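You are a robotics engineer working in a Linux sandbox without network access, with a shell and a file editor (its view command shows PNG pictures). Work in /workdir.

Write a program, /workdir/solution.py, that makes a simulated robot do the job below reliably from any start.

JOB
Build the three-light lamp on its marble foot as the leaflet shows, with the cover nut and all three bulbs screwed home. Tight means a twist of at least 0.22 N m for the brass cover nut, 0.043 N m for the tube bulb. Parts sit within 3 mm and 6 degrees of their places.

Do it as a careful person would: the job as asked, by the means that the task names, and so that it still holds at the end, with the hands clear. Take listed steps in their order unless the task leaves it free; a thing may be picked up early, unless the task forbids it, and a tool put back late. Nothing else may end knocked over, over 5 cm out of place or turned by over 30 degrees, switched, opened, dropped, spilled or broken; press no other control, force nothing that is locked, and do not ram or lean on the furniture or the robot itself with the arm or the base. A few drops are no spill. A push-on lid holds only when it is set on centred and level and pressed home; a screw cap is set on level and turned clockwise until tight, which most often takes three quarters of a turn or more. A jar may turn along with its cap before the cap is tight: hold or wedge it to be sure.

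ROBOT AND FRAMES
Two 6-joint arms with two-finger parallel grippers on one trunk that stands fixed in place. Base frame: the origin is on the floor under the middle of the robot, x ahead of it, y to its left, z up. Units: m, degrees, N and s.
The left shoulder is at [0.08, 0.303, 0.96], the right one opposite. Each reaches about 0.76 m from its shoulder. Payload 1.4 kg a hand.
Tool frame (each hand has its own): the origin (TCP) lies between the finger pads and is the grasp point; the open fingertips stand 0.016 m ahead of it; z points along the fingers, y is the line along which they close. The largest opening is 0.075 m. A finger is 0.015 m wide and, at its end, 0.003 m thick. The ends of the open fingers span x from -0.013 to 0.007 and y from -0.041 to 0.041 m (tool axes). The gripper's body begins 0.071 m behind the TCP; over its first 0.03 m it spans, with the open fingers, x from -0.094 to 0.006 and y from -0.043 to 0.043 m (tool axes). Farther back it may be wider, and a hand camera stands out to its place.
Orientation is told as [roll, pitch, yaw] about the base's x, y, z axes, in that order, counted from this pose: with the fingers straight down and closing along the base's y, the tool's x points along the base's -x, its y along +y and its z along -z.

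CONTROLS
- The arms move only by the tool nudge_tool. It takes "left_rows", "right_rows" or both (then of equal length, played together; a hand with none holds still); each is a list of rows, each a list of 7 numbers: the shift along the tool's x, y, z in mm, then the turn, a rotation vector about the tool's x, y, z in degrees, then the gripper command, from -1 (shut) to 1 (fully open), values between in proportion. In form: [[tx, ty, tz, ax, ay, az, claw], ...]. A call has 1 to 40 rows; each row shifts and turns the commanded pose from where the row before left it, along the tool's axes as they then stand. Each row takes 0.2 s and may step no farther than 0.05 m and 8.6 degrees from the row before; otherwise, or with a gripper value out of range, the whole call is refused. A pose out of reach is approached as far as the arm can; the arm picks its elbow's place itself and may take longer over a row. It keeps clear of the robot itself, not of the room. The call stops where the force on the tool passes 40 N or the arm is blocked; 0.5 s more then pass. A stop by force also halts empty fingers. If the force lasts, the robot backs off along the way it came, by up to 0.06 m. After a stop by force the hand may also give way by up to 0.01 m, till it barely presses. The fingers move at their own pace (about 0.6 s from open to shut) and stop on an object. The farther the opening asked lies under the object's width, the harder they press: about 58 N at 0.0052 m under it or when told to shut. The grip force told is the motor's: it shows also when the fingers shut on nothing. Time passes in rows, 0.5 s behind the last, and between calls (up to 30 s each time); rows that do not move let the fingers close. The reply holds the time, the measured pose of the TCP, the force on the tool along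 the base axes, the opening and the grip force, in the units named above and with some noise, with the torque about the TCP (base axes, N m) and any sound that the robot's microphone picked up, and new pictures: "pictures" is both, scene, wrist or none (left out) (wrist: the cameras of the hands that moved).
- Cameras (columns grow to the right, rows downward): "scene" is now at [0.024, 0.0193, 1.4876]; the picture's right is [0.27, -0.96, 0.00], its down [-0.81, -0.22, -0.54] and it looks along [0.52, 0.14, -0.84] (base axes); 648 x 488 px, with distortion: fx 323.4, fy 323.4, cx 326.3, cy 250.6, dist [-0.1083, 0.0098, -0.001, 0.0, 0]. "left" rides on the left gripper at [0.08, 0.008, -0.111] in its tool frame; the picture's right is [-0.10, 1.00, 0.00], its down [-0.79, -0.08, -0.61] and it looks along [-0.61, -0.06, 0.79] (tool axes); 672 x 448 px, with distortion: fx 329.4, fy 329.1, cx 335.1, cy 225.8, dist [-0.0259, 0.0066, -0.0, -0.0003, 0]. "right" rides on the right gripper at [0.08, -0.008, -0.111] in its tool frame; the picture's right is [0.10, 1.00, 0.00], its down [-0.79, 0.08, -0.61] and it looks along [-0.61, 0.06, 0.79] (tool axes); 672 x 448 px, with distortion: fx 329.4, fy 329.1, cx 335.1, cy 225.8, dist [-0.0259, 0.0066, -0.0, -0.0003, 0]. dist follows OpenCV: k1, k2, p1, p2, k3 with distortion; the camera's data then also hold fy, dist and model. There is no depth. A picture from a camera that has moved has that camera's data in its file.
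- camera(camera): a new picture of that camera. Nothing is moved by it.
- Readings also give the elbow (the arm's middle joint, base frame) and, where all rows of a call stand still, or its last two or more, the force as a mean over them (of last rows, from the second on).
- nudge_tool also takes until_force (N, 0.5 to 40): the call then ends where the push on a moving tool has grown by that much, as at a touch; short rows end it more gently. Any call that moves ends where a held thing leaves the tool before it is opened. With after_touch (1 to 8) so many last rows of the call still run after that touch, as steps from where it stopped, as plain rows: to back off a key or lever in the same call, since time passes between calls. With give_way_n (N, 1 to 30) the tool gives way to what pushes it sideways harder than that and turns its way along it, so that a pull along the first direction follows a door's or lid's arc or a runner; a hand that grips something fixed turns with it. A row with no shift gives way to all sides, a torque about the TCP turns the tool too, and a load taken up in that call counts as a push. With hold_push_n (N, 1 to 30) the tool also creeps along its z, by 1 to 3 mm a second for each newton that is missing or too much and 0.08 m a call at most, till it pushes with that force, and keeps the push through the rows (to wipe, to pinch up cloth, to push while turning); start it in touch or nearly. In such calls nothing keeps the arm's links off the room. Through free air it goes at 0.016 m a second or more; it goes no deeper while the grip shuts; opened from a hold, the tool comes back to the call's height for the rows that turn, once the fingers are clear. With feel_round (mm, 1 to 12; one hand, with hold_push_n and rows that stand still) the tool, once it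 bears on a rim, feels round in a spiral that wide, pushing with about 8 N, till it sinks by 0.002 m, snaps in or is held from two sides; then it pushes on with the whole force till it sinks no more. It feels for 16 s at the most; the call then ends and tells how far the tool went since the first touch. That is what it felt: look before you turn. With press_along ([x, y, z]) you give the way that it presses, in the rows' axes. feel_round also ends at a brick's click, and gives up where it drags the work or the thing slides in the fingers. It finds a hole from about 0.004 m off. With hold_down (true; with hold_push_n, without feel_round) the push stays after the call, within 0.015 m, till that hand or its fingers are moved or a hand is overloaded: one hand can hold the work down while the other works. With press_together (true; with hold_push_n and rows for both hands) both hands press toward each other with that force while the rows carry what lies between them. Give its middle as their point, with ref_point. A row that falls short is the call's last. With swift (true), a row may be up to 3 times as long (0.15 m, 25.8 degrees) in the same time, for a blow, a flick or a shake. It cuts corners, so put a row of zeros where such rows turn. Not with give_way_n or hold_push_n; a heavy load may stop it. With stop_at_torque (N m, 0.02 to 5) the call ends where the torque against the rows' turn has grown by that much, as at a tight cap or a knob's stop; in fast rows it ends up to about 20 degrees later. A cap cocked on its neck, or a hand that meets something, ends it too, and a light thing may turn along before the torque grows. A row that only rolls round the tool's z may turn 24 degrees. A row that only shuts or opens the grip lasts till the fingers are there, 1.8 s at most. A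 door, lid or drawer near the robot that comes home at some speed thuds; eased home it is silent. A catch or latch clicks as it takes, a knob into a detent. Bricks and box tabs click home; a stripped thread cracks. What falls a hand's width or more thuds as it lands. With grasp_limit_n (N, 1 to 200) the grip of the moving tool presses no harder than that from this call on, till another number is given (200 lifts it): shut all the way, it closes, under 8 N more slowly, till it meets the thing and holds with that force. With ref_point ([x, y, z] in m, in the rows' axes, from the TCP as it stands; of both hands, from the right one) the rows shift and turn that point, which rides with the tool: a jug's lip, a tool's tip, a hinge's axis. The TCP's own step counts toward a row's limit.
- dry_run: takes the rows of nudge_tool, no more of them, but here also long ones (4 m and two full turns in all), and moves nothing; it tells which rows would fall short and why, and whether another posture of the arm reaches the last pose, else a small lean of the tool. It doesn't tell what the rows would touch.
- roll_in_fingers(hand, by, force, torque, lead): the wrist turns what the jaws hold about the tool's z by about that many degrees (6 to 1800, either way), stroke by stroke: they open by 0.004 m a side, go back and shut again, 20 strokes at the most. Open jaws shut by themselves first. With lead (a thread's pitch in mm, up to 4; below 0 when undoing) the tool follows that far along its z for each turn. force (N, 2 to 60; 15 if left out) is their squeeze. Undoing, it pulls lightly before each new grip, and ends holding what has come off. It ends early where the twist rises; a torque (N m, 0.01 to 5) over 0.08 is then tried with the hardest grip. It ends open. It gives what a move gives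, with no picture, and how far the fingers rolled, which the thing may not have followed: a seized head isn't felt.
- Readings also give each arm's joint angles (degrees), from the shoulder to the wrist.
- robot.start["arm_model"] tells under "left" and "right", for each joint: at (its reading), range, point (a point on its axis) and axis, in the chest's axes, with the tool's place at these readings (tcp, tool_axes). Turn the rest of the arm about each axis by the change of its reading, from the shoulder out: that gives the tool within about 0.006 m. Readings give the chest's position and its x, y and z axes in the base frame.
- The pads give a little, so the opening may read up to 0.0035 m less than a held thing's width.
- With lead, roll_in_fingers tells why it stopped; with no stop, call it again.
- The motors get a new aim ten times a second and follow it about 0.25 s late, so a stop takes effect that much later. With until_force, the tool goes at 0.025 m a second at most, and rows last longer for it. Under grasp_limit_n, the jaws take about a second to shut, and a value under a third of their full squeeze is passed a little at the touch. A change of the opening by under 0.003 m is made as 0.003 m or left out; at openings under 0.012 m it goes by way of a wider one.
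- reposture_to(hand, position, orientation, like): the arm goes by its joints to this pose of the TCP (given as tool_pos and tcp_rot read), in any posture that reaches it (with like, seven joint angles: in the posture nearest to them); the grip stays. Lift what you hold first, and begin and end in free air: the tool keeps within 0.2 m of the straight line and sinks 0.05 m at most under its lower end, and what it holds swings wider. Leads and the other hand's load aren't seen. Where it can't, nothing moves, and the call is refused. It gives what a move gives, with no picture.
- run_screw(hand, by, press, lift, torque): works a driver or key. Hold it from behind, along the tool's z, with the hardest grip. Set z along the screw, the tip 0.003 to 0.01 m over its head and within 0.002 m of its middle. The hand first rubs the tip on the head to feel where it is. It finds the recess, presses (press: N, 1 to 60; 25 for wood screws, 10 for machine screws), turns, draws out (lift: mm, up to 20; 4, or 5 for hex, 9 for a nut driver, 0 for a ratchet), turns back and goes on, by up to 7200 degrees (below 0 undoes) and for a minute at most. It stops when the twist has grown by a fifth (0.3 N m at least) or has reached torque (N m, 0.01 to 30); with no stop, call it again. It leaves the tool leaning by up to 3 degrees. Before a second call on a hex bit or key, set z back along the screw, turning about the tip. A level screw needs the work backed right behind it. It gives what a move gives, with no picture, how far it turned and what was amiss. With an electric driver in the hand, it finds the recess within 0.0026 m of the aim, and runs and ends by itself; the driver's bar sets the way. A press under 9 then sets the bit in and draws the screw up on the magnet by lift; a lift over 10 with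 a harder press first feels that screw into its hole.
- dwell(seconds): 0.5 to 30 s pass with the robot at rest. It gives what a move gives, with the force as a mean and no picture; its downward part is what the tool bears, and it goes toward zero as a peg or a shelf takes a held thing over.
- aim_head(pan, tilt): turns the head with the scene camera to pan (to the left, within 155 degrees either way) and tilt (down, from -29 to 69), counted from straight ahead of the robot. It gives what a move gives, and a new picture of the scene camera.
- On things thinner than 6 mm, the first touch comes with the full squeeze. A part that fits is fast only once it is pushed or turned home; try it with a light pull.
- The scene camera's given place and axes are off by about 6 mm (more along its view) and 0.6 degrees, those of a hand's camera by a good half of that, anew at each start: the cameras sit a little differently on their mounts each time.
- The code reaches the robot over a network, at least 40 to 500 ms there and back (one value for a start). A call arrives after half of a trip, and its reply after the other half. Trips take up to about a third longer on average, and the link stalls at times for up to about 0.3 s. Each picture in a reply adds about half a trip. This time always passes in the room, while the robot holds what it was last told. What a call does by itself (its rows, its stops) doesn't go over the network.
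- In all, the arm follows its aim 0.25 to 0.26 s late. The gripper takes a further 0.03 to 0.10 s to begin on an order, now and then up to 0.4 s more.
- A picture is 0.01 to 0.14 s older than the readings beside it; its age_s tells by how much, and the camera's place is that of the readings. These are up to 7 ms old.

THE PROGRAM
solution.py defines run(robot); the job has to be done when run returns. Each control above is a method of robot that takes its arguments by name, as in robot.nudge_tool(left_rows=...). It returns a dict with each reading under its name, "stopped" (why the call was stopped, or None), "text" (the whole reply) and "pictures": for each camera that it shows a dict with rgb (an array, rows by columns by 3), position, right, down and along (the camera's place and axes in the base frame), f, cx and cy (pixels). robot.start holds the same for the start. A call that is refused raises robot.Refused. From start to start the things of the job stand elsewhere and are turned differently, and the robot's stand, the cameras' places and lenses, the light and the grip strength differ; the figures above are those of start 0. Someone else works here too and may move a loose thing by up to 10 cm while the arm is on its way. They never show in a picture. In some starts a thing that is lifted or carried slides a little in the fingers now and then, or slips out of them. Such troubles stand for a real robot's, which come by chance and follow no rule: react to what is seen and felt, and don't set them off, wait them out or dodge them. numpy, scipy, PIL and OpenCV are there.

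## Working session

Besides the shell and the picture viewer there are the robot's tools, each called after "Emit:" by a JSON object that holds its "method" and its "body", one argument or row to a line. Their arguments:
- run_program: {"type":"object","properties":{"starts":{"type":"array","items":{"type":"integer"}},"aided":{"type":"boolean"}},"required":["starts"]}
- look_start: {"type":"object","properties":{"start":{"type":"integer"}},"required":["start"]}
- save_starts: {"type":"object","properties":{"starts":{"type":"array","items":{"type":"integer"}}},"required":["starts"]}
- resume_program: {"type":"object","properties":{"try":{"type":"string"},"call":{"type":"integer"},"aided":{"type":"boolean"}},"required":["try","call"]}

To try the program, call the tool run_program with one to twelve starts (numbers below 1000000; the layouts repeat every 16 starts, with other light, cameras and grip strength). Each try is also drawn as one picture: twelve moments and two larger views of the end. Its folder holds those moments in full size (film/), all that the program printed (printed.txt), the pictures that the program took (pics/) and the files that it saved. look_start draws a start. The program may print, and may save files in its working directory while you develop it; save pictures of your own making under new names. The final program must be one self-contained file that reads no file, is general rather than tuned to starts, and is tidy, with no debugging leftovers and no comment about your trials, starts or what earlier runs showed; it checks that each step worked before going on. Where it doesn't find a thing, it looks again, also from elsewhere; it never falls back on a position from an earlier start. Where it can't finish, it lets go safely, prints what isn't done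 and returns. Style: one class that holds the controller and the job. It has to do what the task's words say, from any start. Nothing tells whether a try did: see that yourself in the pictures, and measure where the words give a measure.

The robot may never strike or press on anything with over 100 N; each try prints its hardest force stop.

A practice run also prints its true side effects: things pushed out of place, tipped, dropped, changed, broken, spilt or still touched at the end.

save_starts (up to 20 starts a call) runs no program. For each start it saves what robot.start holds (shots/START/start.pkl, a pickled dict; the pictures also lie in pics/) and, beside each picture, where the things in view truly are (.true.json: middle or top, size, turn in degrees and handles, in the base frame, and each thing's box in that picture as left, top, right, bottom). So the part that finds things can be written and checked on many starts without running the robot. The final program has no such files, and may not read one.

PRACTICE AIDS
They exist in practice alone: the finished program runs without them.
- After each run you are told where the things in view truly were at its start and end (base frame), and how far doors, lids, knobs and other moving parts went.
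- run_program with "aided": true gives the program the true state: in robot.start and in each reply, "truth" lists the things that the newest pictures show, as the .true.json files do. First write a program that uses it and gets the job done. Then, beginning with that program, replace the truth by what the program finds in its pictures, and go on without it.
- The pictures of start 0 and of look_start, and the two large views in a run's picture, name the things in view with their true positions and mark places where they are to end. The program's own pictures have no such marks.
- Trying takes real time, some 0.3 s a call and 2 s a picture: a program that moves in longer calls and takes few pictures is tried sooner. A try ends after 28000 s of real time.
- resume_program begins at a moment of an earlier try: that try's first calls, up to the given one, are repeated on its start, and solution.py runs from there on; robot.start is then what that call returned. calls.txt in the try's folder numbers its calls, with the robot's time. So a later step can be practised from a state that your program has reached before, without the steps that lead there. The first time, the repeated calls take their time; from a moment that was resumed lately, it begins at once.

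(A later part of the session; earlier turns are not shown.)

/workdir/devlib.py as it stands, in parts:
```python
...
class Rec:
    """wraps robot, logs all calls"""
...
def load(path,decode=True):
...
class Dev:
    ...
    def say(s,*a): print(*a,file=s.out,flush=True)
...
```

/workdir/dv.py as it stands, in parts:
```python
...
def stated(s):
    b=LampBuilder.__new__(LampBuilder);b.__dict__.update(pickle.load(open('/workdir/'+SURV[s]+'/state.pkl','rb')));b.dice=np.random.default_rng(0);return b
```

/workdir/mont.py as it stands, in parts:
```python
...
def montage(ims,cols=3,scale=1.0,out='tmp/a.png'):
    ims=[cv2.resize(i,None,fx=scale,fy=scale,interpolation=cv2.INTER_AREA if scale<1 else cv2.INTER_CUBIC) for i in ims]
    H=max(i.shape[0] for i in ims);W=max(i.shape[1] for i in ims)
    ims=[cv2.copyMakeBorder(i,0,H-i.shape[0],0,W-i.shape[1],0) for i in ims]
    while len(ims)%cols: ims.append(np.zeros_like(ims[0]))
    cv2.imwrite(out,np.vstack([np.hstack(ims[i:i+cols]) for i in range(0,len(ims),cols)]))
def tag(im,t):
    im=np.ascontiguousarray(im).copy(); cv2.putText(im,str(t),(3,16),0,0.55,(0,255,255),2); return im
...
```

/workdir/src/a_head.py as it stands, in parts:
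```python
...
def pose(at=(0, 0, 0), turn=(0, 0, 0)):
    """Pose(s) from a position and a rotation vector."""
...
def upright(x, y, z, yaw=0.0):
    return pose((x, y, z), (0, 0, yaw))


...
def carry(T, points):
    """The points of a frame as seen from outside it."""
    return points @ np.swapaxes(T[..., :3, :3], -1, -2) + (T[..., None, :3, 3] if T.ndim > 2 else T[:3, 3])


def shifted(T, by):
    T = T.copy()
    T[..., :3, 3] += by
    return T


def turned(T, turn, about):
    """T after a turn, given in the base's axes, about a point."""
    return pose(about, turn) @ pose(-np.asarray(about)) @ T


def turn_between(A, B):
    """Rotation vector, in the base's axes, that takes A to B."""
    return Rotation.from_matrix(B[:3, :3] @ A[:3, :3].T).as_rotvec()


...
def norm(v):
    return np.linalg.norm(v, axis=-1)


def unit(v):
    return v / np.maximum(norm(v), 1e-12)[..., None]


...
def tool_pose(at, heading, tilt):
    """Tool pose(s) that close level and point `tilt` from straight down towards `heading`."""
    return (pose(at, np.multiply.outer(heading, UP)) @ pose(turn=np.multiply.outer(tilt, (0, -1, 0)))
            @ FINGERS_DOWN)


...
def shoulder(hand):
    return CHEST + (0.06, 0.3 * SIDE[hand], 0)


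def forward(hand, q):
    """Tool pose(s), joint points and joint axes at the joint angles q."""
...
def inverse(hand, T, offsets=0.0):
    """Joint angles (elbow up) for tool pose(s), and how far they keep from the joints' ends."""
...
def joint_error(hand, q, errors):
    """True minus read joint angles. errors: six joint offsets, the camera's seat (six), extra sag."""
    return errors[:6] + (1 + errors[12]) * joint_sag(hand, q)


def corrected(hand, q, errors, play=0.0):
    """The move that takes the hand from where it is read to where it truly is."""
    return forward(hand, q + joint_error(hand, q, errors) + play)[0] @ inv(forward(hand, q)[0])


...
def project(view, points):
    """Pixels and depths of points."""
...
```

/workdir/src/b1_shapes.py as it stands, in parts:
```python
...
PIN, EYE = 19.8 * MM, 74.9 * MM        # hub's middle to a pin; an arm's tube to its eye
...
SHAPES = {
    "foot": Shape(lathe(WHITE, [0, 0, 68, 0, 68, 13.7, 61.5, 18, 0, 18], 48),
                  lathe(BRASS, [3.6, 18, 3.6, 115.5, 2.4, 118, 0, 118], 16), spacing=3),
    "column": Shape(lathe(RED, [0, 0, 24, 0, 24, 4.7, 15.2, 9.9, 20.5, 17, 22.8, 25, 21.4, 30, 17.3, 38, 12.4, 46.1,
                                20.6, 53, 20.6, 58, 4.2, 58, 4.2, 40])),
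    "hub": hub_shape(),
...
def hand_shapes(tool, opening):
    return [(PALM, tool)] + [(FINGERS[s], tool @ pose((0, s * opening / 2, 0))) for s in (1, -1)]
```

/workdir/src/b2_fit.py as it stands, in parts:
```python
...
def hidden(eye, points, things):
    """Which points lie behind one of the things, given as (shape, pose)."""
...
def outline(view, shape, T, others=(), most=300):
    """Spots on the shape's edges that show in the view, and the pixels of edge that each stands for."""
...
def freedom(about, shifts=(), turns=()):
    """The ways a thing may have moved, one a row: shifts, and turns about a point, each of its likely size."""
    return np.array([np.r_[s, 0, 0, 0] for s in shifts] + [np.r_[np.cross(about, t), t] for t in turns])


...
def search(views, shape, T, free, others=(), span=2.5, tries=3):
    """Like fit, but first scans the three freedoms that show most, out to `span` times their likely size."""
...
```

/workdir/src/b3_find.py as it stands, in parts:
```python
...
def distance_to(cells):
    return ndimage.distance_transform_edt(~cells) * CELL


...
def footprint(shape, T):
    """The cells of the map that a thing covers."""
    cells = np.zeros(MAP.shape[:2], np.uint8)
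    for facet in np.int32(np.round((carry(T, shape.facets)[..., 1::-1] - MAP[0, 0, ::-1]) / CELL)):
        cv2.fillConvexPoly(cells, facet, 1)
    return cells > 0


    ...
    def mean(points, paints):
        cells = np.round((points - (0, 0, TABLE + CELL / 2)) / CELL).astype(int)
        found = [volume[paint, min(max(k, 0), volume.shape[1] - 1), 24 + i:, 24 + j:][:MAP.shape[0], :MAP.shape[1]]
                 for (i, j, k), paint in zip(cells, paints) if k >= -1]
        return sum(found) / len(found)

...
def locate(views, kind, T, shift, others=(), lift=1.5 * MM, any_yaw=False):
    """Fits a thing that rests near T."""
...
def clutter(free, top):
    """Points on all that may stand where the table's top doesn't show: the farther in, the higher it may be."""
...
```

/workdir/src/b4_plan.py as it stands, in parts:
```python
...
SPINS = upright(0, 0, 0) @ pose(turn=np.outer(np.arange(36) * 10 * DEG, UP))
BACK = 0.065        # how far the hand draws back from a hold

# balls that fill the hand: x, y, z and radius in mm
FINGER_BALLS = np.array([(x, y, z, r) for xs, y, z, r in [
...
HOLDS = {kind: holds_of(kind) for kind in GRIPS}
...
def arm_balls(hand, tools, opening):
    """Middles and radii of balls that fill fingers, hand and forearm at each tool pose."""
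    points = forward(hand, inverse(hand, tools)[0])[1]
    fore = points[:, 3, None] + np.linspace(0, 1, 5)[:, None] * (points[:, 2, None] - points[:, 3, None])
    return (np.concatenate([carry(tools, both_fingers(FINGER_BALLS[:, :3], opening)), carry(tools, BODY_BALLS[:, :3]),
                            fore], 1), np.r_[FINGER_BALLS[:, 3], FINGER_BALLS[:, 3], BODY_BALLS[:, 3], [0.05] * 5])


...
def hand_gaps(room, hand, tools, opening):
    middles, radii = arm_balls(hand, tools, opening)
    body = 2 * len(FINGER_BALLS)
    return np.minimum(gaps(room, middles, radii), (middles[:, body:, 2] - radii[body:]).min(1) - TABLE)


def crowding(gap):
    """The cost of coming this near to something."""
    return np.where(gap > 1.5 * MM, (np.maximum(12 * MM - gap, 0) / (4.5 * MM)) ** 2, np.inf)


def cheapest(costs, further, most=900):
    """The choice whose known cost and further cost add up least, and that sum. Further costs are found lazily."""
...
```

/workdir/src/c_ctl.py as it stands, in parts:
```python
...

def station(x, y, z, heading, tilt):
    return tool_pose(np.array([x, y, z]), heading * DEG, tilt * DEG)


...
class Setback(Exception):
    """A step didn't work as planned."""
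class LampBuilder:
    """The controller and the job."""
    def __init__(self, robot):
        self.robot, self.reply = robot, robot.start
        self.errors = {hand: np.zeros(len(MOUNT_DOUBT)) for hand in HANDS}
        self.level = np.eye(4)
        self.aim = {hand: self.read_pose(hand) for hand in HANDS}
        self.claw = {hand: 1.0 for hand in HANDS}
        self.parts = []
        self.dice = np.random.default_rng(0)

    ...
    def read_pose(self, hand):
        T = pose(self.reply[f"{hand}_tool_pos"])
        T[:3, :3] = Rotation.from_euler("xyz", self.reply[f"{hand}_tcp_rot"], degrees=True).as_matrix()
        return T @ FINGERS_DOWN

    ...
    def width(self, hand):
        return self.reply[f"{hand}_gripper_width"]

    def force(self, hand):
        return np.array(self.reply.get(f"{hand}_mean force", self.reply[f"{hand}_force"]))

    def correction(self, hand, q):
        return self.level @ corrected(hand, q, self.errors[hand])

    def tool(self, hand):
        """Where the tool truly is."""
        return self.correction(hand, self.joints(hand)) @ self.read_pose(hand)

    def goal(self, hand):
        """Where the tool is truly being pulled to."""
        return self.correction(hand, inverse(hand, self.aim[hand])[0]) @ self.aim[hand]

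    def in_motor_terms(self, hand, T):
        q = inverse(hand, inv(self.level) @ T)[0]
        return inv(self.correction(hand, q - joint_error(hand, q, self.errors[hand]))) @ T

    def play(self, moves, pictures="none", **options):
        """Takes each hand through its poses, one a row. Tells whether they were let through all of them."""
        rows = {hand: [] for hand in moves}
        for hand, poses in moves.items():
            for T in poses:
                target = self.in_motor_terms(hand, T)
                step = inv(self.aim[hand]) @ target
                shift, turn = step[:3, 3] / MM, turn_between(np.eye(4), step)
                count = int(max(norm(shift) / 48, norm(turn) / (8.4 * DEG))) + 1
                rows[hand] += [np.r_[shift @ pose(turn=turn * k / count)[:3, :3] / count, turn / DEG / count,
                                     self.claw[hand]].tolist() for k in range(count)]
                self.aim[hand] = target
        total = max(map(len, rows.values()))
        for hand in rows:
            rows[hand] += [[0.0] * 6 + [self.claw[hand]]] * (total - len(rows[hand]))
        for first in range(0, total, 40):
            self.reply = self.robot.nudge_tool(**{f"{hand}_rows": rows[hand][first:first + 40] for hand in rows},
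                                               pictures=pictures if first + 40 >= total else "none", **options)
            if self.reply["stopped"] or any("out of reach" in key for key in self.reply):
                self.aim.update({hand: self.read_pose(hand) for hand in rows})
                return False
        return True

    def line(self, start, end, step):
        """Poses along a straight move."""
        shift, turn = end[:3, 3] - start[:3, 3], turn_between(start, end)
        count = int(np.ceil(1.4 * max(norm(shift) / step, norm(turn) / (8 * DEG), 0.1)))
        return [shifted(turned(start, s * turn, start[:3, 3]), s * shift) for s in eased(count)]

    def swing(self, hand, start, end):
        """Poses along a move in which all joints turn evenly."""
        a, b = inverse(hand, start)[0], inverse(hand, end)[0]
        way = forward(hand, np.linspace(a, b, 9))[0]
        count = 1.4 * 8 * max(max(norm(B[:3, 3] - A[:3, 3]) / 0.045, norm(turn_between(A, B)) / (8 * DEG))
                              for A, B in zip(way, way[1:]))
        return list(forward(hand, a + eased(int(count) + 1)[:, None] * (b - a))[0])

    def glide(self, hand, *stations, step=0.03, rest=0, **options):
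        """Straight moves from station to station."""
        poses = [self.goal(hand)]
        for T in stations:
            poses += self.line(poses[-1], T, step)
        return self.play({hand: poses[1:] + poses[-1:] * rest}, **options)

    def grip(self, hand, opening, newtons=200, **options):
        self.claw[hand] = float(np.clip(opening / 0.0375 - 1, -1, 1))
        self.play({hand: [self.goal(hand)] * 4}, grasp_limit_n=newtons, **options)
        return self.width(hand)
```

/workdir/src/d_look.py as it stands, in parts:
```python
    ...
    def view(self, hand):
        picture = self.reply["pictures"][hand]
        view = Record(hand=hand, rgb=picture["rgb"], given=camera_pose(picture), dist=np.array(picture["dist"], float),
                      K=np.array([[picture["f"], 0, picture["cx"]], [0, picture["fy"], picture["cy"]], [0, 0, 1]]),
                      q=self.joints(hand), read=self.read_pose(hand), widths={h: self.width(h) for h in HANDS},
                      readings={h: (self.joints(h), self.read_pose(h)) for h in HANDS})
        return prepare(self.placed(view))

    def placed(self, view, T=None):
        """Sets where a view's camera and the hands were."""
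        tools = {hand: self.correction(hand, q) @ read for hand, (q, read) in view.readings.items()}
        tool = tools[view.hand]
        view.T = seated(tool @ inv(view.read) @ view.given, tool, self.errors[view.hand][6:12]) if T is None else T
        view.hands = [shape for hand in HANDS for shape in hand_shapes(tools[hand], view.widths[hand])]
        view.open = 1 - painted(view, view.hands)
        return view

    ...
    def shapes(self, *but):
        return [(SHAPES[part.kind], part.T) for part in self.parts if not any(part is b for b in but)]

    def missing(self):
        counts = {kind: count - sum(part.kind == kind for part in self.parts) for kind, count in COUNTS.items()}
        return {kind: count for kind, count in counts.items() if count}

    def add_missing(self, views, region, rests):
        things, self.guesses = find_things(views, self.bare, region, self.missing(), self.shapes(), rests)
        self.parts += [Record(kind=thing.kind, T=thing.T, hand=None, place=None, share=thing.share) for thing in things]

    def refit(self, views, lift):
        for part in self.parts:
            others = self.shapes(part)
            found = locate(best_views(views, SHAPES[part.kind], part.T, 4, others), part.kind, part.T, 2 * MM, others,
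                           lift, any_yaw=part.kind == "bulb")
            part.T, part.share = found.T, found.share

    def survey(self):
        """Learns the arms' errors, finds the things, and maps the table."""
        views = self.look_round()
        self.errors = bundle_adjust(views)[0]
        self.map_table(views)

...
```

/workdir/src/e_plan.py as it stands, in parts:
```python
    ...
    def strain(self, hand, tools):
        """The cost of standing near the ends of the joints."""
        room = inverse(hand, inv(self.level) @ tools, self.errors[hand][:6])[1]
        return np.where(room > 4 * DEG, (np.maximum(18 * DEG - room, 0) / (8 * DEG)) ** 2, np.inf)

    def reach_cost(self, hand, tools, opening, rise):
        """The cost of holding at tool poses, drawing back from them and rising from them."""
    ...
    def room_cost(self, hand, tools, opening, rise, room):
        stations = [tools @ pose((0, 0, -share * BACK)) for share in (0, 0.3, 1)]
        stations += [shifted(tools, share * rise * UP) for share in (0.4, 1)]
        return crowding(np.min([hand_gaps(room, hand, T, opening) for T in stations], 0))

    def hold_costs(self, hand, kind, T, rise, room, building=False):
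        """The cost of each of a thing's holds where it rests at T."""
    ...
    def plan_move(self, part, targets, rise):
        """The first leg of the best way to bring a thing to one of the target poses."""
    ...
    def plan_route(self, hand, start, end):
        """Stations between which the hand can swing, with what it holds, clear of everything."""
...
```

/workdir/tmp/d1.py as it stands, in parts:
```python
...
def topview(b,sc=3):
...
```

View /workdir/start0/pics/000_scene.png

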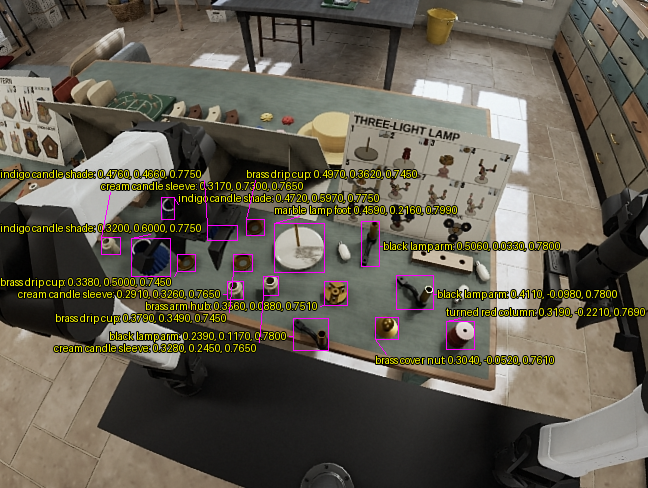

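```bash
cd /workdir && python - <<'EOF'
import re
p='src/c_ctl.py';s=open(p).read()
s=s.replace('''def station(x, y, z, heading, tilt):''','''STEM = 3        # the stack of parts on the foot's stem; the stacks 0 to 2 stand on the arms

# in the leaflet's order: the height of each seat over its foot or arm, and how far the part is lowered onto it (mm)
SEATS = {"column": (18, 100), "hub": (76, 42), "arm": (82.5, 15), "nut": (97.3, 21), "cup": (25, 55),
         "sleeve": (27.6, 52.4), "bulb": (66.1, 14), "shade": (63, 61)}
RUN_UP = np.array([0.6, 0.9, 0.9, 0.9, 0.8, 0.8]) * DEG      # more than friction holds each joint back


def stacks_of(kind):
    return range(3) if COUNTS[kind] == 3 else [STEM]


def seat_on(base, kind, stack):
    """The pose of a part on its foot or arm."""
    if kind == "arm":
        base = base @ upright(0, 0, 0, stack * 120 * DEG) @ pose((PIN + EYE, 0, 0))
    return base @ pose(SEATS[kind][0] * MM * UP)


def lamp_at(foot, before=None):
    """The shapes and poses of the lamp's parts, up to a kind, on a foot that stands there."""
    things = [(SHAPES["foot"], foot)]
    for kind in SEATS:
        if kind == before:
            break
        for stack in stacks_of(kind):
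            base = foot if stack == STEM or kind == "arm" else seat_on(foot, "arm", stack)
            things.append((SHAPES[kind], seat_on(base, kind, stack)))
    return things


def station(x, y, z, heading, tilt):''')
s=s.replace('''        self.claw = {hand: 1.0 for hand in HANDS}
        self.parts = []
''','''        self.trim = {hand: np.zeros(6) for hand in HANDS}
        self.opening = {hand: 0.075 for hand in HANDS}
        self.parts, self.site = [], None
''')
s=s.replace('''    def correction(self, hand, q):
        return self.level @ corrected(hand, q, self.errors[hand])
''','''    def correction(self, hand, q, trim=0.0):
        return self.level @ corrected(hand, q - trim, self.errors[hand], 0.0) @ forward(hand, q - trim)[0] @ inv(forward(hand, q)[0])
''')
s=s.replace('''        """Where the tool is truly being pulled to."""
        return self.correction(hand, inverse(hand, self.aim[hand])[0]) @ self.aim[hand]
''','''        """Where the tool truly comes to rest if nothing is in its way."""
        return self.correction(hand, inverse(hand, self.aim[hand])[0], self.trim[hand]) @ self.aim[hand]
''')
s=s.replace('''        return inv(self.correction(hand, q - joint_error(hand, q, self.errors[hand]))) @ T
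''','''        q = q - joint_error(hand, q - self.errors[hand][:6], self.errors[hand]) + self.trim[hand]
        return inv(self.correction(hand, q, self.trim[hand])) @ T
''')
s=s.replace('''        rows = {hand: [] for hand in moves}
''','''        rows = {hand: [] for hand in moves}
        claw = {hand: float(np.clip(self.opening[hand] / 0.0375 - 1, -1, 1)) for hand in moves}
''').replace('self.claw[hand]].tolist()','claw[hand]].tolist()').replace('[self.claw[hand]]]','[claw[hand]]]')
s=s.replace('''            if self.reply["stopped"] or any''','''            for part in self.parts:
                if part.hand:
                    part.T = self.tool(part.hand) @ inv(part.hold)
            if self.reply["stopped"] or any''')
s=s.replace('''        self.claw[hand] = float(np.clip(opening / 0.0375 - 1, -1, 1))
        self.play({hand: [self.goal(hand)] * 4}, grasp_limit_n=newtons, **options)
        return self.width(hand)
''','''        self.opening[hand] = opening
        self.play({hand: [self.goal(hand)] * 2}, grasp_limit_n=newtons, **options)
        return self.width(hand)

    def travel(self, hand, end, **options):
        """Takes a hand to a pose by a free way."""
        poses = [self.goal(hand)]
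        for T in self.plan_route(hand, poses[0], end):
            poses += self.swing(hand, poses[-1], T)
        if not self.play({hand: poses[1:] + poses[-1:]}, **options):
            raise Setback(f"the {hand} hand was stopped on its way")

    def park(self, hand):
        home = station(0.25, 0.35 * SIDE[hand], 0.98, 0, 10)
        if norm(self.goal(hand)[:3, 3] - home[:3, 3]) > 0.02:
            self.travel(hand, home)

    def retrim(self, hand):
        """Takes the tool's miss of its goal as the work of friction and load, to be made up for from now on."""
        self.trim[hand] = inverse(hand, self.aim[hand])[0] - inverse(hand, self.read_pose(hand))[0]

    def settle(self, hand, T, onward, within):
        """Brings the tool to rest at T, each joint coming from the side that it needs to go on in a direction."""
        q = inverse(hand, T)[0]
        ahead = inverse(hand, shifted(T, 0.012 * onward))[0] - q
        run_up = np.where(ahead < -0.03 * DEG, -1, 1) * np.maximum(np.abs(ahead), RUN_UP)
        poses = list(forward(hand, q - np.outer([1, 1, 0.6, 0.3, 0.1, 0, 0], run_up))[0])
        for _ in range(4):
            if not self.play({hand: self.line(self.goal(hand), poses[0], 0.015) + poses[1:]}):
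                raise Setback(f"the {hand} hand was stopped")
            self.retrim(hand)
            miss = self.tool(hand)[:3, 3] - T[:3, 3]
            self.say("settle", hand, miss / MM, turn_between(T, self.tool(hand)) / DEG, self.trim[hand] / DEG)  #D
            if norm(miss) < within and norm(turn_between(T, self.tool(hand))) < within / 0.06:
                break
''')
s=s.replace('''    def force(self, hand):
        return np.array(self.reply.get(f"{hand}_mean force", self.reply[f"{hand}_force"]))

''','')
open(p,'w').write(s)
p='src/d_look.py';s=open(p).read()
s=s.replace("hand=None, place=None, share=thing.share)","hand=None, stack=None, share=thing.share)")
s=s.replace('''    def placed(self, view, T=None):''','''    def look(self, hand):
        self.reply = {**self.reply, "pictures": self.robot.camera(camera=hand)["pictures"]}
        return self.view(hand)

    def placed(self, view, T=None):''')
open(p,'w').write(s)
EOF
cat >> src/e_plan.py <<'EOF'

    def plan_site(self):
        """The pose of the foot, turned as the hub is to be, at which both hands reach the lamp best."""
        foot, holds = self.loose("foot")[0], HOLDS["bulb"]
        tools, reaches = holds.T[holds.builds], np.arange(0.15, 0.72, 0.02)
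        spots = np.vstack([foot.T[:2, 3], np.mgrid[0.32:0.47:0.01, -0.08:0.19:0.01].reshape(2, -1).T])
        spot, yaw = (a.ravel() for a in np.mgrid[:len(spots), 0:120:10])
        sites = pose(np.c_[spots[spot], np.full(len(spot), TABLE)], np.outer(yaw * DEG, UP))
        axes = np.stack([seat_on(sites, "arm", stack)[:, :2, 3] for stack in range(3)] + [spots[spot]], 1)
        cost = 2.0 * (spot > 0)
        for hand in HANDS:
            way = np.array([0.8, -0.6 * SIDE[hand], 0])
            ease = [self.reach_cost(hand, shifted(tools, shoulder(hand) + reach * way - 0.075 * UP), 0.04 + 0 * tools[:, 0, 0],
                                    0.08).min() for reach in reaches]
            cost += 2 * np.interp(norm(axes - shoulder(hand)[:2]), reaches, np.minimum(ease, 4)).sum(1)
        cells = tuple(np.moveaxis(np.round((axes - MAP[0, 0]) / CELL).astype(int), -1, 0))
        edge = distance_to(~self.free | footprint(SHAPES["block"], self.loose("block")[0].T) if self.loose("block") else ~self.free)
        cost += np.where((edge[cells][:, STEM] > 0.07) | (spot == 0), 0, np.inf)
        cost += ((np.maximum(0.07 - cKDTree(self.clutter[self.clutter[:, 2] > TABLE + 0.06, :2]).query(axes)[0], 0) / 0.02) ** 2).sum(1)
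        for part in self.parts:
            if part.kind in SEATS:
                gap = distance_to(footprint(SHAPES[part.kind], part.T))[cells]
                late = part.kind not in ("column", "hub")
                cost += 1.5 * ((gap[:, STEM] < 0.08) & (spot > 0) | late & (gap.min(1) < 0.04))
        self.say("site", sites[cost.argmin()][:2, 3], yaw[cost.argmin()], cost.min(), cost[spot == 0].min())  #D
        return sites[cost.argmin()]

    def in_the_way(self, part):
        """Whether a loose part stands where the foot is to go, or couldn't be taken once the lamp has grown."""
        foot = self.loose("foot")[0]
        gap = norm(carry(part.T, SHAPES[part.kind].spots)[:, :2] - self.site[:2, 3]).min()
        if gap > 0.22:
            return False
        if gap < 0.078 and norm(foot.T[:3, 3] - self.site[:3, 3]) > 0.012:
            return True
        kinds = [*SEATS, None]
        lamp = lamp_at(self.site, kinds[kinds.index(part.kind) + (COUNTS[part.kind] > 1)])
        earlier = [other for other in self.parts if other.kind in kinds[:kinds.index(part.kind)]]
        room = self.room(but=[part, foot, *earlier], more=lamp)
        return min(self.hold_costs(hand, part.kind, part.T, BACK, room, part.kind != "bulb").min() for hand in HANDS) > 4

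    def plan_watch(self, hand, point, subjects, busy, count=4000):
        """A pose from which a hand's camera sees a point from another side than the working hand's camera does."""
        dice, worker = self.dice, self.tool(OTHER[hand])
        bearing, rise = dice.uniform(-np.pi, np.pi, count), dice.uniform(10, 60, count) * DEG
        distance = dice.uniform(0.19, 0.32, count)
        eyes = point + distance[:, None] * np.c_[-np.cos(rise) * np.cos(bearing), -np.cos(rise) * np.sin(bearing), np.sin(rise)]
        aside, below = dice.uniform(-25, 25, count) * DEG, dice.uniform(16, 32, count) * DEG
        tools = tool_pose(eyes, bearing + aside, np.pi / 2 - rise - below) @ pose(-CAMERA)
        first = unit((point - carry(worker, CAMERA))[:2])
        cost = (self.strain(hand, tools) + ((distance - 0.19) / 0.07) ** 2 + ((rise - 22 * DEG) / (20 * DEG)) ** 2
                + 6 * (np.c_[np.cos(bearing), np.sin(bearing)] @ first) ** 2 + (aside / (30 * DEG)) ** 2)
        room = self.room(hand)
        for middles in (arms := arm_balls(OTHER[hand], np.array(busy), 0.075))[0]:
            room.balls += list(zip(middles, arms[1]))
        things = self.shapes(*subjects) + hand_shapes(worker, self.width(OTHER[hand]))
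        probes = point + np.array([(x, y, z) for x, y in ((9, 0), (-9, 0), (0, 9), (0, -9)) for z in (-20, 0, 15)]) * MM

        def further(k):
            more = crowding(hand_gaps(room, hand, tools[k], 0.075) - 0.012)
            for n in np.flatnonzero(np.isfinite(more)):
                more[n] += 10 * hidden(eyes[k[n]], probes, things).mean()
            return more

        k, total = cheapest(cost, further, 420)
        self.say("watch", total, None if k is None else (bearing[k] / DEG, rise[k] / DEG, distance[k]))  #D
        return None if k is None else tools[k]
EOF
python - <<'EOF'
p='/workdir/src/b4_plan.py';s=open(p).read()
s=s.replace('''BACK = 0.065        # how far the hand draws back from a hold
''','''BACK = 0.065        # how far the hand draws back from a hold
CAMERA = np.array([0.08, 0, -0.111])
''')
open(p,'w').write(s)
p='/workdir/src/d_look.py';s=open(p).read()
s=s.replace('''    def missing(self):''','''    def loose(self, kind):
        return [part for part in self.parts if part.kind == kind and (part.stack is None or kind == "foot")]

    def missing(self):''')
open(p,'w').write(s)
p='/workdir/dv.py';s=open(p).read()
s=s.replace("b.dice=np.random.default_rng(0);return b","""b.dice=np.random.default_rng(0)
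    b.trim={h:np.zeros(6) for h in HANDS};b.opening={h:.075 for h in HANDS}
    for p in b.parts: p.stack=None
    return b
LampBuilder.say=lambda s,*a:print(*a)""")
open(p,'w').write(s)
EOF
cat > tmp/p2.py <<'EOF'
import sys;sys.path.insert(0,'/workdir');sys.path.insert(0,'/workdir/tmp')
from dv import *
from d1 import topview
ims=[]
for s in range(16):
    b=stated(s);t=time.time();b.site=b.plan_site();t1=time.time()
    way=[p for p in b.parts if p.kind in SEATS and b.in_the_way(p)]
    print(s,'foot',b.loose('foot')[0].T[:2,3],[p.kind for p in way],round(t1-t,1),round(time.time()-t1,1))
    im=np.ascontiguousarray(topview(b,2)[::-1,::-1])
    px=lambda p:tuple(np.int32(((p[:2]-MAP[0,0])/CELL+.5)*2)[::-1].tolist())
    cv2.circle(im,px(b.site[:3,3]),int(.068/CELL*2),(0,255,0),1)
    for k in range(3): cv2.circle(im,px(seat_on(b.site,'arm',k)[:3,3]),int(.025/CELL*2),(0,255,0),1)
    for p in way: cv2.circle(im,px(p.T[:3,3]),3,(255,0,255),-1)
    ims.append(tag(im[::-1,::-1][20:,40:-60],s))
montage(ims,3)
EOF
OMP_NUM_THREADS=1 python tmp/p2.py
```

```text
site [ 0.32 -0.02] 10 4.025716869590501 26.700436154472
0 foot [0.45 0.22] ['nut'] 0.1 0.5
site [0.39 0.04] 0 2.061461014931555 2.061461014931555
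1 foot [0.39 0.04] [] 0.1 1.0
site [ 0.36 -0.07] 110 6.701715369121566 23.627113038964332
2 foot [0.48 0.17] ['nut', 'arm', 'bulb'] 0.1 0.8
site [0.37 0.04] 70 3.588245513308076 5.622482127146458
3 foot [0.41 0.07] ['bulb', 'cup'] 0.1 1.1
site [ 0.32 -0.04] 30 4.080576933777875 4.384557956537016
4 foot [0.44 0.02] ['arm'] 0.1 1.0
site [0.34 0.07] 10 5.03872171551891 14.548362224430154
5 foot [0.46 0.12] ['arm', 'bulb'] 0.1 1.1
site [ 0.37 -0.02] 60 4.822138245266087 27.099602907005583
6 foot [0.5 0.2] ['arm', 'bulb'] 0.1 0.7
site [0.39 0.  ] 20 3.7113890749379452 5.319688482129344
7 foot [0.42 0.01] ['bulb'] 0.1 0.7
site [0.42 0.04] 30 6.852171822421271 37.458333492218664
8 foot [0.57 0.09] ['nut'] 0.1 1.0
site [ 0.36 -0.05] 10 6.314638287396047 16.472800000000007
9 foot [0.49 0.09] ['nut', 'bulb'] 0.1 0.7
site [0.32 0.05] 20 4.167287093545562 11.20058878647242
10 foot [0.47 0.05] ['sleeve'] 0.1 0.7
site [0.36 0.  ] 80 5.99174909288395 11.094404610125016
11 foot [ 0.48 -0.03] ['cup', 'sleeve', 'bulb'] 0.1 0.6
site [ 0.35 -0.01] 110 3.9248326518200014 9.038833613486416
12 foot [0.47 0.04] ['cup'] 0.1 0.8
site [0.37 0.04] 100 3.5828280021111834 7.307702182276058
13 foot [0.43 0.07] [] 0.1 0.7
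site [ 0.32 -0.03] 90 3.9095999999999997 12.55797588477762
14 foot [0.47 0.04] ['arm'] 0.1 0.5
site [ 0.35 -0.01] 110 3.9756171992785325 7.826907691292871
15 foot [0.46 0.03] ['cup'] 0.1 0.9
```

View /workdir/tmp/a.png

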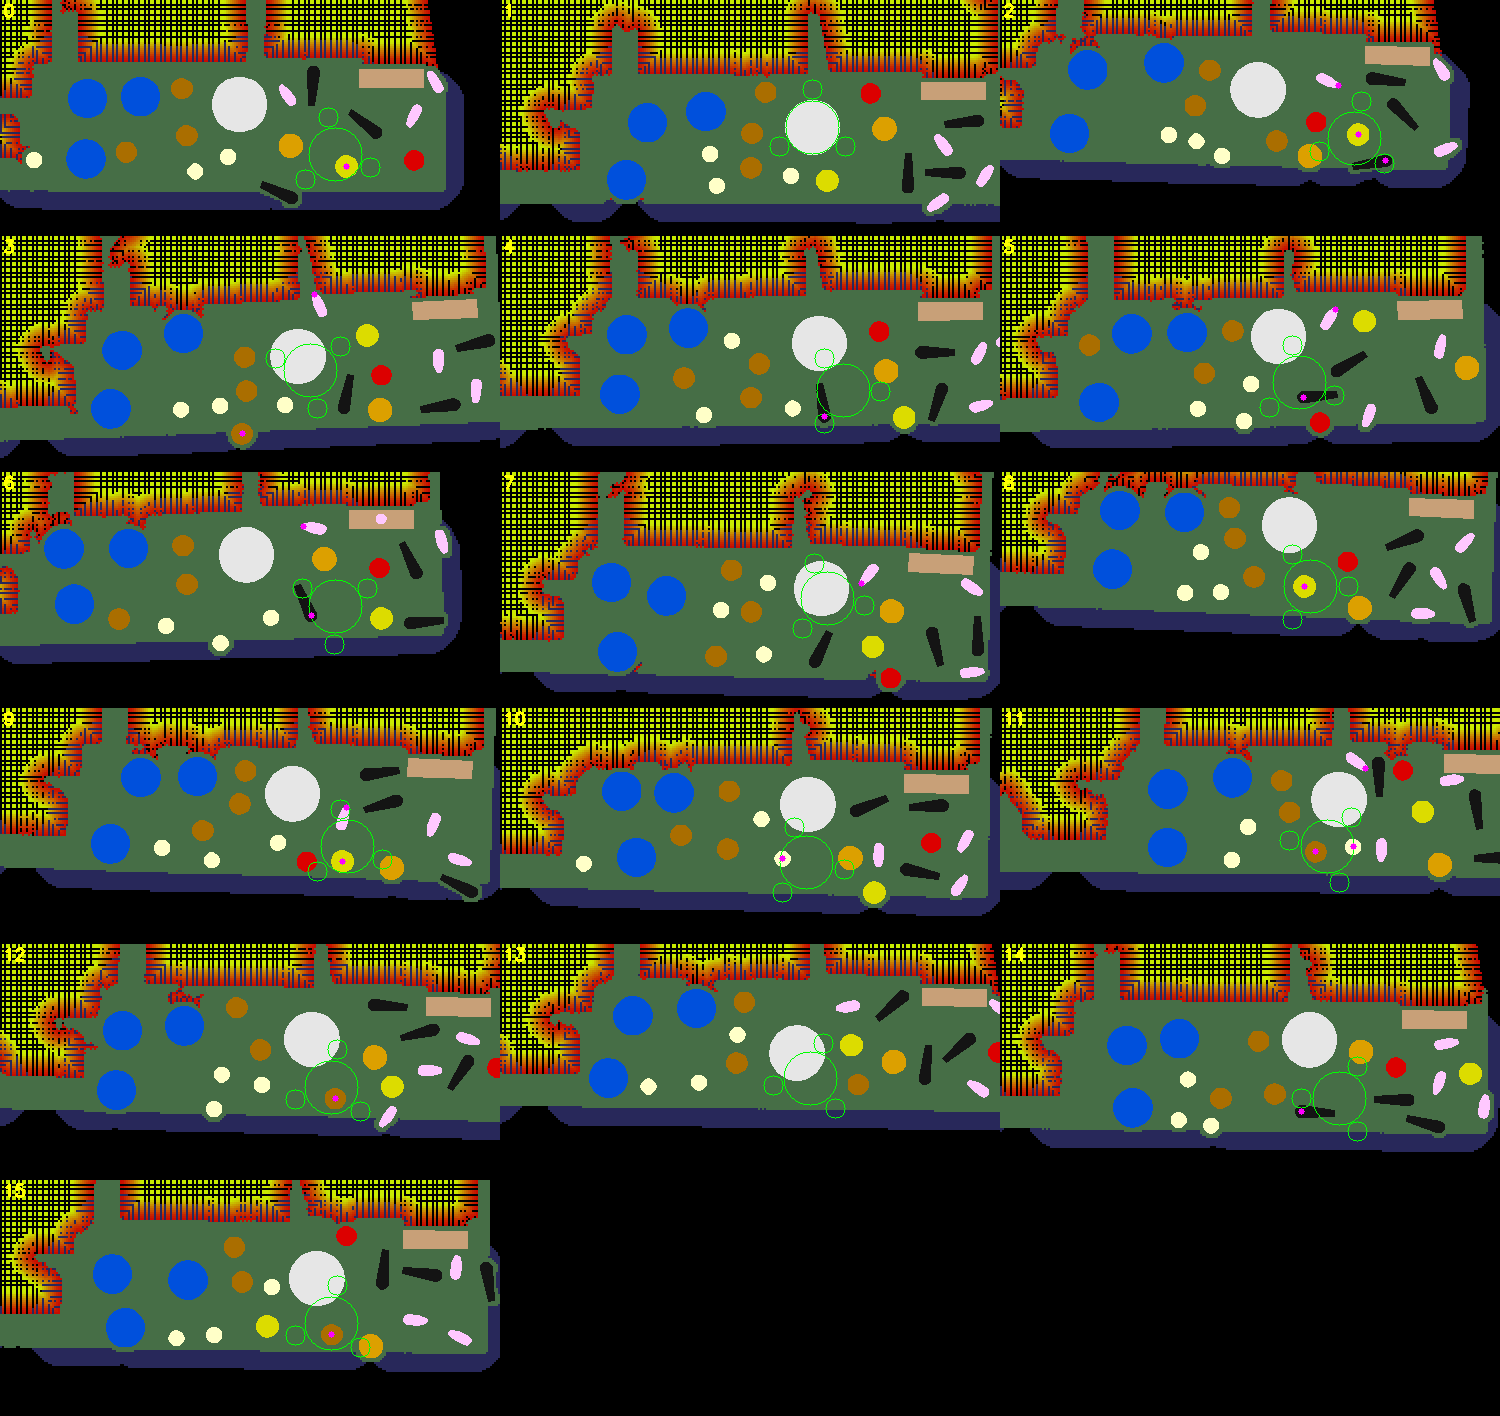

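```bash
cd /workdir && cat >> src/b1_shapes.py <<'EOF'


def joined(things):
    """Several things, given as (shape, pose), as one shape that can be fitted."""
    whole = Record()
    for name in ("spots", "facets", "corners", "along", "sides", "normals"):
        setattr(whole, name, np.concatenate([getattr(shape, name) @ T[:3, :3].T + T[:3, 3] * (name in ("spots", "facets", "corners"))
                                             for shape, T in things]))
    whole.lengths, whole.crease = (np.concatenate([getattr(shape, name) for shape, _ in things]) for name in ("lengths", "crease"))
    whole.middle = (whole.corners.min(0) + whole.corners.max(0)) / 2
    whole.radius = norm(whole.corners - whole.middle).max()
    return whole
EOF
cat > src/f_skill.py <<'EOF'

    # ------------------------------------------------------------ keeping track of things

    def stacked(self, stack):
        return sorted([part for part in self.parts if part.stack == stack], key=lambda part: part.T[2, 3])

    def base(self, stack):
        return next(part for part in self.parts if part.stack == stack and part.kind in ("foot", "arm"))

    def seat(self, kind, stack):
        return seat_on(self.base(STEM if kind == "arm" else stack).T, kind, stack)

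    def fit_stack(self, views, stack, shift=2 * MM):
        members, T = self.stacked(stack), self.base(stack).T
        keyed = any(part.kind in SYMMETRY for part in members)
        free = freedom(T[:3, 3], np.diag([shift, shift, 1.2 * MM]), np.diag([0.6, 0.6, 3 * keyed]) * DEG)
        shape = joined([(SHAPES[part.kind], inv(T) @ part.T) for part in members])
        found = search(views, shape, T, free, self.shapes(*members))
        found.move = found.T @ inv(T)
        self.show(views, shape, found, self.shapes(*members), f"stack{stack}")  #D
        return found

    def move_stack(self, stack, move):
        for part in self.stacked(stack):
            part.T = move @ part.T

    def fit_held(self, views, part, slack=1.0):
        tool = self.tool(part.hand)
        axes = slack * tool[:3, :3].T
        turns = list(axes * np.array([[1.2], [3], [1.2]]) * DEG) + [3 * DEG * part.T[:3, 2]] * (part.kind in SYMMETRY)
        free = freedom(tool[:3, 3], axes * np.array([[2], [0.8], [2]]) * MM, turns)
        found = search(views, SHAPES[part.kind], part.T, free, self.shapes(part))
        self.show(views, SHAPES[part.kind], found, self.shapes(part), f"held {part.kind}")  #D
        return found

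    def note_hold(self, part, T):
        self.say("hold moved", part.kind, (inv(self.tool(part.hand)) @ T)[:3, 3] / MM - inv(part.hold)[:3, 3] / MM,  #D
                 turn_between(part.T, T) @ self.tool(part.hand)[:3, :3] / DEG)  #D
        part.T, part.hold = T, inv(T) @ self.tool(part.hand)

    def sight(self, part, stack, mouth, views):
        """Finds how a held part stands to the stack under it. Each camera counts most across its line of sight."""
        weight, pull, count = np.diag([10 * MM] * 3 + [10 * DEG] * 3) ** 2, np.zeros(6), 0
        weight = np.linalg.inv(weight)
        for view in views:
            below, held = self.fit_stack([view], stack), self.fit_held([view], part)
            if min(below.share, held.share) > 0.35:
                if not count:
                    self.move_stack(stack, below.move)
                T = inv(below.move) @ held.T if count else held.T
                point, ray = carry(part.T, mouth), unit(carry(part.T, mouth) - view.T[:3, 3])
                free = np.vstack([below.free, held.free])
                free = np.vstack([np.c_[free[:, :3] + np.cross(free[:, 3:], point), free[:, 3:]], np.r_[1.2 * MM * ray, 0, 0, 0],
                                  np.diag([0.15 * MM] * 3 + [0.3 * DEG] * 3)])
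                own = np.linalg.inv(free.T @ free)
                miss = np.r_[carry(T, mouth) - point, turn_between(part.T, T)]
                self.say("sight", view.hand, miss[:3] / MM, miss[3:] / DEG, np.sqrt((free ** 2).sum(0)[:3]) / MM)  #D
                weight, pull, count = weight + own, pull + own @ miss, count + 1
        miss = np.linalg.solve(weight, pull)
        self.note_hold(part, shifted(turned(part.T, miss[3:], carry(part.T, mouth)), miss[:3]))
        return count

    # ------------------------------------------------------------ taking and putting

    def take(self, part, hand, index):
        """Picks a thing up from where it rests."""
        holds = HOLDS[part.kind]
        self.park(OTHER[hand])
        self.opening[hand] = holds.opening[index]
        self.travel(hand, part.T @ holds.T[index] @ pose((0, 0, -BACK)), pictures="wrist")
        views, others = [self.view(hand)], self.shapes(part)
        found = locate(views, part.kind, part.T, 3 * MM, others)
        self.show(views, SHAPES[part.kind], found, others, f"take {part.kind}")  #D
        self.say("take", part.kind, hand, (found.T - part.T)[:3, 3] / MM, holds.tilt[index] / DEG)  #D
        if found.share < 0.4:
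            raise Setback(f"the {part.kind} isn't where it was")
        part.T = found.T
        tool = part.T @ holds.T[index]
        self.settle(hand, tool @ pose((0, 0, -0.025)), tool[:3, 2], MM)
        self.glide(hand, tool, step=0.008)
        miss = self.tool(hand)[:3, 3] - tool[:3, 3]
        width = self.grip(hand, 0, SQUEEZE[part.kind])
        self.say("gripped", miss / MM, width / MM, holds.width[index] / MM, self.reply[f"{hand}_grasp_force"])  #D
        if not -8 * MM < width - holds.width[index] < 3 * MM:
            raise Setback(f"the fingers missed the {part.kind}")
        part.hand, part.hold_index, part.width = hand, index, width
        part.hold = inv(part.T) @ self.tool(hand)
        part.hold = part.hold @ pose((0, (inv(part.hold) @ holds.T[index])[1, 3], 0))
        self.glide(hand, shifted(tool, BACK * UP), step=0.015, pictures="wrist")
        self.retrim(hand)
        found = self.fit_held([self.view(hand)], part)
        if found.share < 0.35:
            raise Setback(f"the {part.kind} doesn't show in the hand")
        self.note_hold(part, found.T)

    def let_go(self, part, **options):
        """Opens the hand where the part rests, and draws it back."""
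        hand, part.hand = part.hand, None
        tool = self.tool(hand)
        self.grip(hand, HOLDS[part.kind].opening[part.hold_index])
        self.glide(hand, tool @ pose((0, 0, -BACK)), step=0.015, **options)
        self.trim[hand] = np.zeros(6)

    def set_down(self, part, T):
        hand = part.hand
        self.travel(hand, shifted(T, 0.04 * UP) @ part.hold)
        self.settle(hand, shifted(T, 0.012 * UP) @ part.hold, -UP, 1.5 * MM)
        self.glide(hand, shifted(T, -3 * MM * UP) @ part.hold, step=0.004)
        self.say("set down", (part.T - T)[:3, 3] / MM)  #D
        part.T = shifted(T, (part.T - T)[:3, 3] * (1, 1, 0))
        self.let_go(part)

    def targets(self, kind, stack):
        """The poses, as far as a hold can tell them apart, in which a part fits on its seat."""
        return [self.seat(kind, stack)]

    def best_turn(self, part, seat, rise):
        """The seat's pose, turned as far as the part's shape allows, at which the hand has it easiest."""
        turns = seat @ SPINS[::{"arm": 36, "hub": 12}.get(part.kind, 1)]
        tools, opening = turns @ part.hold, np.full(len(turns), HOLDS[part.kind].opening[part.hold_index])
        room = self.room(but=[part])
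        k, cost = cheapest(self.reach_cost(part.hand, tools, opening, rise),
                           lambda k: self.room_cost(part.hand, tools[k], opening[k], rise, room))
        if k is None:
            raise Setback(f"the {part.kind} can't be brought to its seat as it is held")
        return turns[k]

    def mount(self, part, stack):
        """Lowers a held part onto its seat, with both cameras looking on."""
        hand, helper, kind = part.hand, OTHER[part.hand], part.kind
        under, entry = STEM if kind == "arm" else stack, SEATS[kind][1] * MM
        mouth = np.array([-EYE * (kind == "arm"), 0, 0])
        turn = inv(self.seat(kind, stack)) @ self.best_turn(part, self.seat(kind, stack), entry + 0.03)

        def over(height, x=0.0, y=0.0):
            return self.seat(kind, stack) @ pose((x, y, height)) @ turn @ part.hold

        def miss():
            return (inv(self.seat(kind, stack)) @ part.T @ np.r_[mouth, 1])[:3] - mouth

        self.travel(hand, over(entry + 0.025))
        watch = self.plan_watch(helper, carry(self.seat(kind, stack), mouth + entry * UP), [part, *self.stacked(under)],
                                [over(entry + 0.025), over(0), over(0) @ pose((0, 0, -BACK))])
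        self.opening[helper] = 0.075
        if watch is not None:
            self.travel(helper, watch)
        self.settle(hand, over(entry + 8 * MM), -UP, MM)
        for _ in range(4):
            self.sight(part, under, mouth, [self.look(hand), self.look(helper)])
            self.say("miss", miss() / MM)  #D
            if norm(miss()[:2]) < 0.6 * MM and miss()[2] < entry + 5 * MM:
                break
            self.settle(hand, over(entry + 3 * MM), -UP, 0.3 * MM)
        for height, step in ((max(entry - 9 * MM, 0), 0.0025), (-2 * MM, 0.007)):
            self.glide(hand, over(height), step=step)
            self.say("lowered", height / MM, miss() / MM, self.reply[f"{hand}_force"], self.reply.get("sound"))  #D
            if miss()[2] > height + 4.5 * MM:
                self.look(hand), self.look(helper)  #D
                raise Setback(f"the {kind} doesn't go on")
        part.stack = stack
        self.let_go(part, pictures="wrist")
        views = [self.view(hand), self.look(helper)]
        for view in views:  #D
            below = self.fit_stack([view], under)  #D
            f = locate([view], kind, below.move @ part.T, 1.5 * MM, self.shapes(part), 2 * MM)  #D
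            self.show([view], SHAPES[kind], f, self.shapes(part), "seated")  #D
            self.say("seated", (inv(below.move @ self.seat(kind, stack)) @ f.T)[:3, 3] / MM)  #D
        part.T = self.seat(kind, stack) @ turn

    def bring(self, kind, stack):
        """Does the next leg of the way of a part to its seat."""
        parts = [part for part in self.parts if part.hand] or self.loose(kind)
        legs = []
        for part in parts:
            try:
                legs.append((self.plan_move(part, self.targets(kind, stack), SEATS[kind][1] * MM + 0.03), part))
            except Setback:
                pass
        if not legs:
            raise Setback(f"no way to bring a {kind} to its place")
        leg, part = min(legs, key=lambda pair: pair[0].cost)
        self.say("leg", kind, stack, leg.way, leg.hand, leg.cost)  #D
        if not part.hand:
            self.take(part, leg.hand, leg.hold)
        if leg.way == "direct":
            self.mark(f"mount {kind} {stack}")  #D
            self.mount(part, stack)
        elif leg.way == "table":
            self.set_down(part, leg.T)
        else:
            self.hand_over(part, leg)
EOF
cat > devrun.py <<'EOF'
"""dev wrapper: logging, checkpoints, fit pictures"""
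import sys,pickle,glob,time,os,traceback
sys.path.insert(0,'/workdir')
exec(compile(''.join(open(f).read() for f in sorted(glob.glob('/workdir/src/*.py'))),'all','exec'))
from devlib import Rec
from mont import tag
np.set_printoptions(precision=1,suppress=True,linewidth=170)
def crop(v,sh,T,others,t,size=300):
    px=project(v,carry(T,sh.corners))[0]
    lo,hi=np.clip(px.min(0),0,v.rgb.shape[1::-1]),np.clip(px.max(0),0,v.rgb.shape[1::-1]);c=(lo+hi)/2;w=max((hi-lo).max()*1.25,30);s=-size/w
    A=np.c_[np.eye(2)*s,size/2-s*c];im=cv2.warpAffine(v.rgb[:,:,::-1].copy(),A,(size,size),flags=cv2.INTER_CUBIC);im=(255*(im/255.)**.65).astype(np.uint8)
    l=outline(v,sh,T,others,100)
    if len(l.points):
        for p in project(v,carry(T,l.points))[0]@A[:,:2].T+A[:,2]: cv2.circle(im,(int(p[0]*16),int(p[1]*16)),14,(0,255,0),-1,cv2.LINE_AA,4)
    return tag(im,t)
class Dev(LampBuilder):
    def __init__(s,robot,resume=None):
        r=Rec(robot);LampBuilder.__init__(s,r);s._out=open('dev.txt','w');s._k=0;os.makedirs('fits',exist_ok=True);s._t=time.time()
        if resume:
            s.__dict__.update(pickle.load(open(f'/workdir/runs/{resume[0]}/ck_{resume[1]}.pkl','rb')));r._n=resume[1]
    def say(s,*a): print(s.robot._n,*[round(float(x),2) if isinstance(x,float) else np.array(x) if isinstance(x,tuple) else x for x in a],file=s._out,flush=True)
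    def mark(s,t):
        s.say('=====',t,'clock',s.reply['clock'],'real',round(time.time()-s._t),'cpu',round(time.process_time()))
        d={k:v for k,v in s.__dict__.items() if k[0]!='_' and k not in('robot','guesses')};d['reply']={k:v for k,v in s.reply.items() if k!='pictures'}
        pickle.dump(d,open(f'ck_{s.robot._n}.pkl','wb'))
    def show(s,views,shape,found,others,t):
        s.say('  fit',t,views[0].hand[0],found.share,round(found.length),found.amounts)
        for v in views[:2]:
            s._k+=1;cv2.imwrite(f'fits/{s.robot._n:04d}_{s._k:04d}.jpg',crop(v,shape,found.T,others,f'{s.robot._n}{v.hand[0]} {t} {found.share:.2f}'))
EOF
cat > fits.py <<'EOF'
import sys,glob,cv2,os
from mont import montage
fs=[f for f in sorted(glob.glob(f'runs/{sys.argv[1]}/fits/*.jpg')) if int(sys.argv[2])<=int(os.path.basename(f)[:4])<=int(sys.argv[3])]
montage([cv2.imread(f) for f in fs],int(sys.argv[4]) if len(sys.argv)>4 else 5,float(sys.argv[5]) if len(sys.argv)>5 else 1)
EOF
cat > solution.py <<'EOF'
import sys
sys.path.insert(0,'/workdir')
from devrun import *
def run(robot):
    b=Dev(robot)
    try:
        b.survey();b.site=b.plan_site();b.mark('surveyed')
        foot=b.loose('foot')[0];foot.T=shifted(b.site,foot.T[:3,3]-b.site[:3,3]);foot.stack=STEM
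        for kind in ('column','hub','arm'):
            for stack in stacks_of(kind):
                while not any(p.kind==kind and p.stack==stack for p in b.parts):
                    b.bring(kind,stack);b.mark('done')
    except Exception:
        b.say(traceback.format_exc())
EOF
cat > tmp/p3.py <<'EOF'
import sys;sys.path.insert(0,'/workdir')
from dv import *
b=stated(1);b.site=b.plan_site()
foot=b.loose('foot')[0];foot.T=shifted(b.site,foot.T[:3,3]-b.site[:3,3]);foot.stack=STEM
T=b.goal('left');print(np.abs(b.in_motor_terms('left',T)-b.aim['left']).max())
b.retrim('left');T=b.goal('left');print(np.abs(b.in_motor_terms('left',T)-b.aim['left']).max(),(T-b.tool('left'))[:3,3]*1000)
for kind in SEATS:
    for stack in stacks_of(kind):
        t=time.time();legs=[(b.plan_move(p,b.targets(kind,stack),SEATS[kind][1]*MM+.03),p) for p in b.loose(kind)]
        leg,p=min(legs,key=lambda a:a[0].cost);t1=time.time()
        r=b.plan_route(leg.hand,b.goal(leg.hand),p.T@HOLDS[kind].T[leg.hold]@pose((0,0,-BACK)))
        print(kind,stack,[(l.way,l.hand[0],round(float(l.cost),1)) for l,_ in legs],HOLDS[kind].tilt[leg.hold]/DEG,round(t1-t,1),len(r),round(time.time()-t1,1))
        p.T=b.seat(kind,stack);p.stack=stack
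EOF
OMP_NUM_THREADS=1 python tmp/p3.py
```

```text
site [0.39 0.04] 0 2.061461014931555 2.061461014931555
9.438029151438709e-07
1.9180743104779685e-06 [ 0.   -0.    0.02]
column 3 [('direct', 'r', 0.0)] 22.0 0.8 1 0.0
hub 3 [('direct', 'l', 0.0)] 22.0 0.1 1 0.0
arm 0 [('direct', 'l', 3.8), ('direct', 'r', 0.3), ('direct', 'r', 0.3)] 29.999999999999996 1.0 1 0.0
arm 1 [('direct', 'r', 0.0), ('direct', 'r', 1.6)] 22.0 0.9 1 0.0
arm 2 [('direct', 'r', 0.0)] 22.0 0.4 1 0.0
nut 3 [('direct', 'l', 0.0)] 22.0 0.5 2 0.0
cup 0 [('direct', 'l', 0.9), ('direct', 'l', 0.0), ('direct', 'l', 0.3)] 22.0 0.7 1 0.0
cup 1 [('direct', 'l', 0.5), ('direct', 'l', 0.3)] 29.999999999999996 0.5 2 0.1
cup 2 [('direct', 'l', 2.9)] 37.0 0.4 2 0.0
sleeve 0 [('direct', 'r', 2.2), ('direct', 'l', 0.1), ('direct', 'l', 0.1)] 22.0 1.3 1 0.0
sleeve 1 [('direct', 'l', 0.5), ('direct', 'l', 0.0)] 22.0 1.0 2 0.0
sleeve 2 [('direct', 'l', 1.0)] 14.999999999999998 0.7 2 0.1Traceback (most recent call last):
  File "/workdir/tmp/p3.py", line 9, in <module>
    t=time.time();legs=[(b.plan_move(p,b.targets(kind,stack),SEATS[kind][1]*MM+.03),p) for p in b.loose(kind)]
                         ~~~~~~~~~~~^^^^^^^^^^^^^^^^^^^^^^^^^^^^^^^^^^^^^^^^^^^^^^^
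  File "cls", line 411, in plan_move
dv.Setback: no way to bring the bulb to its place
```

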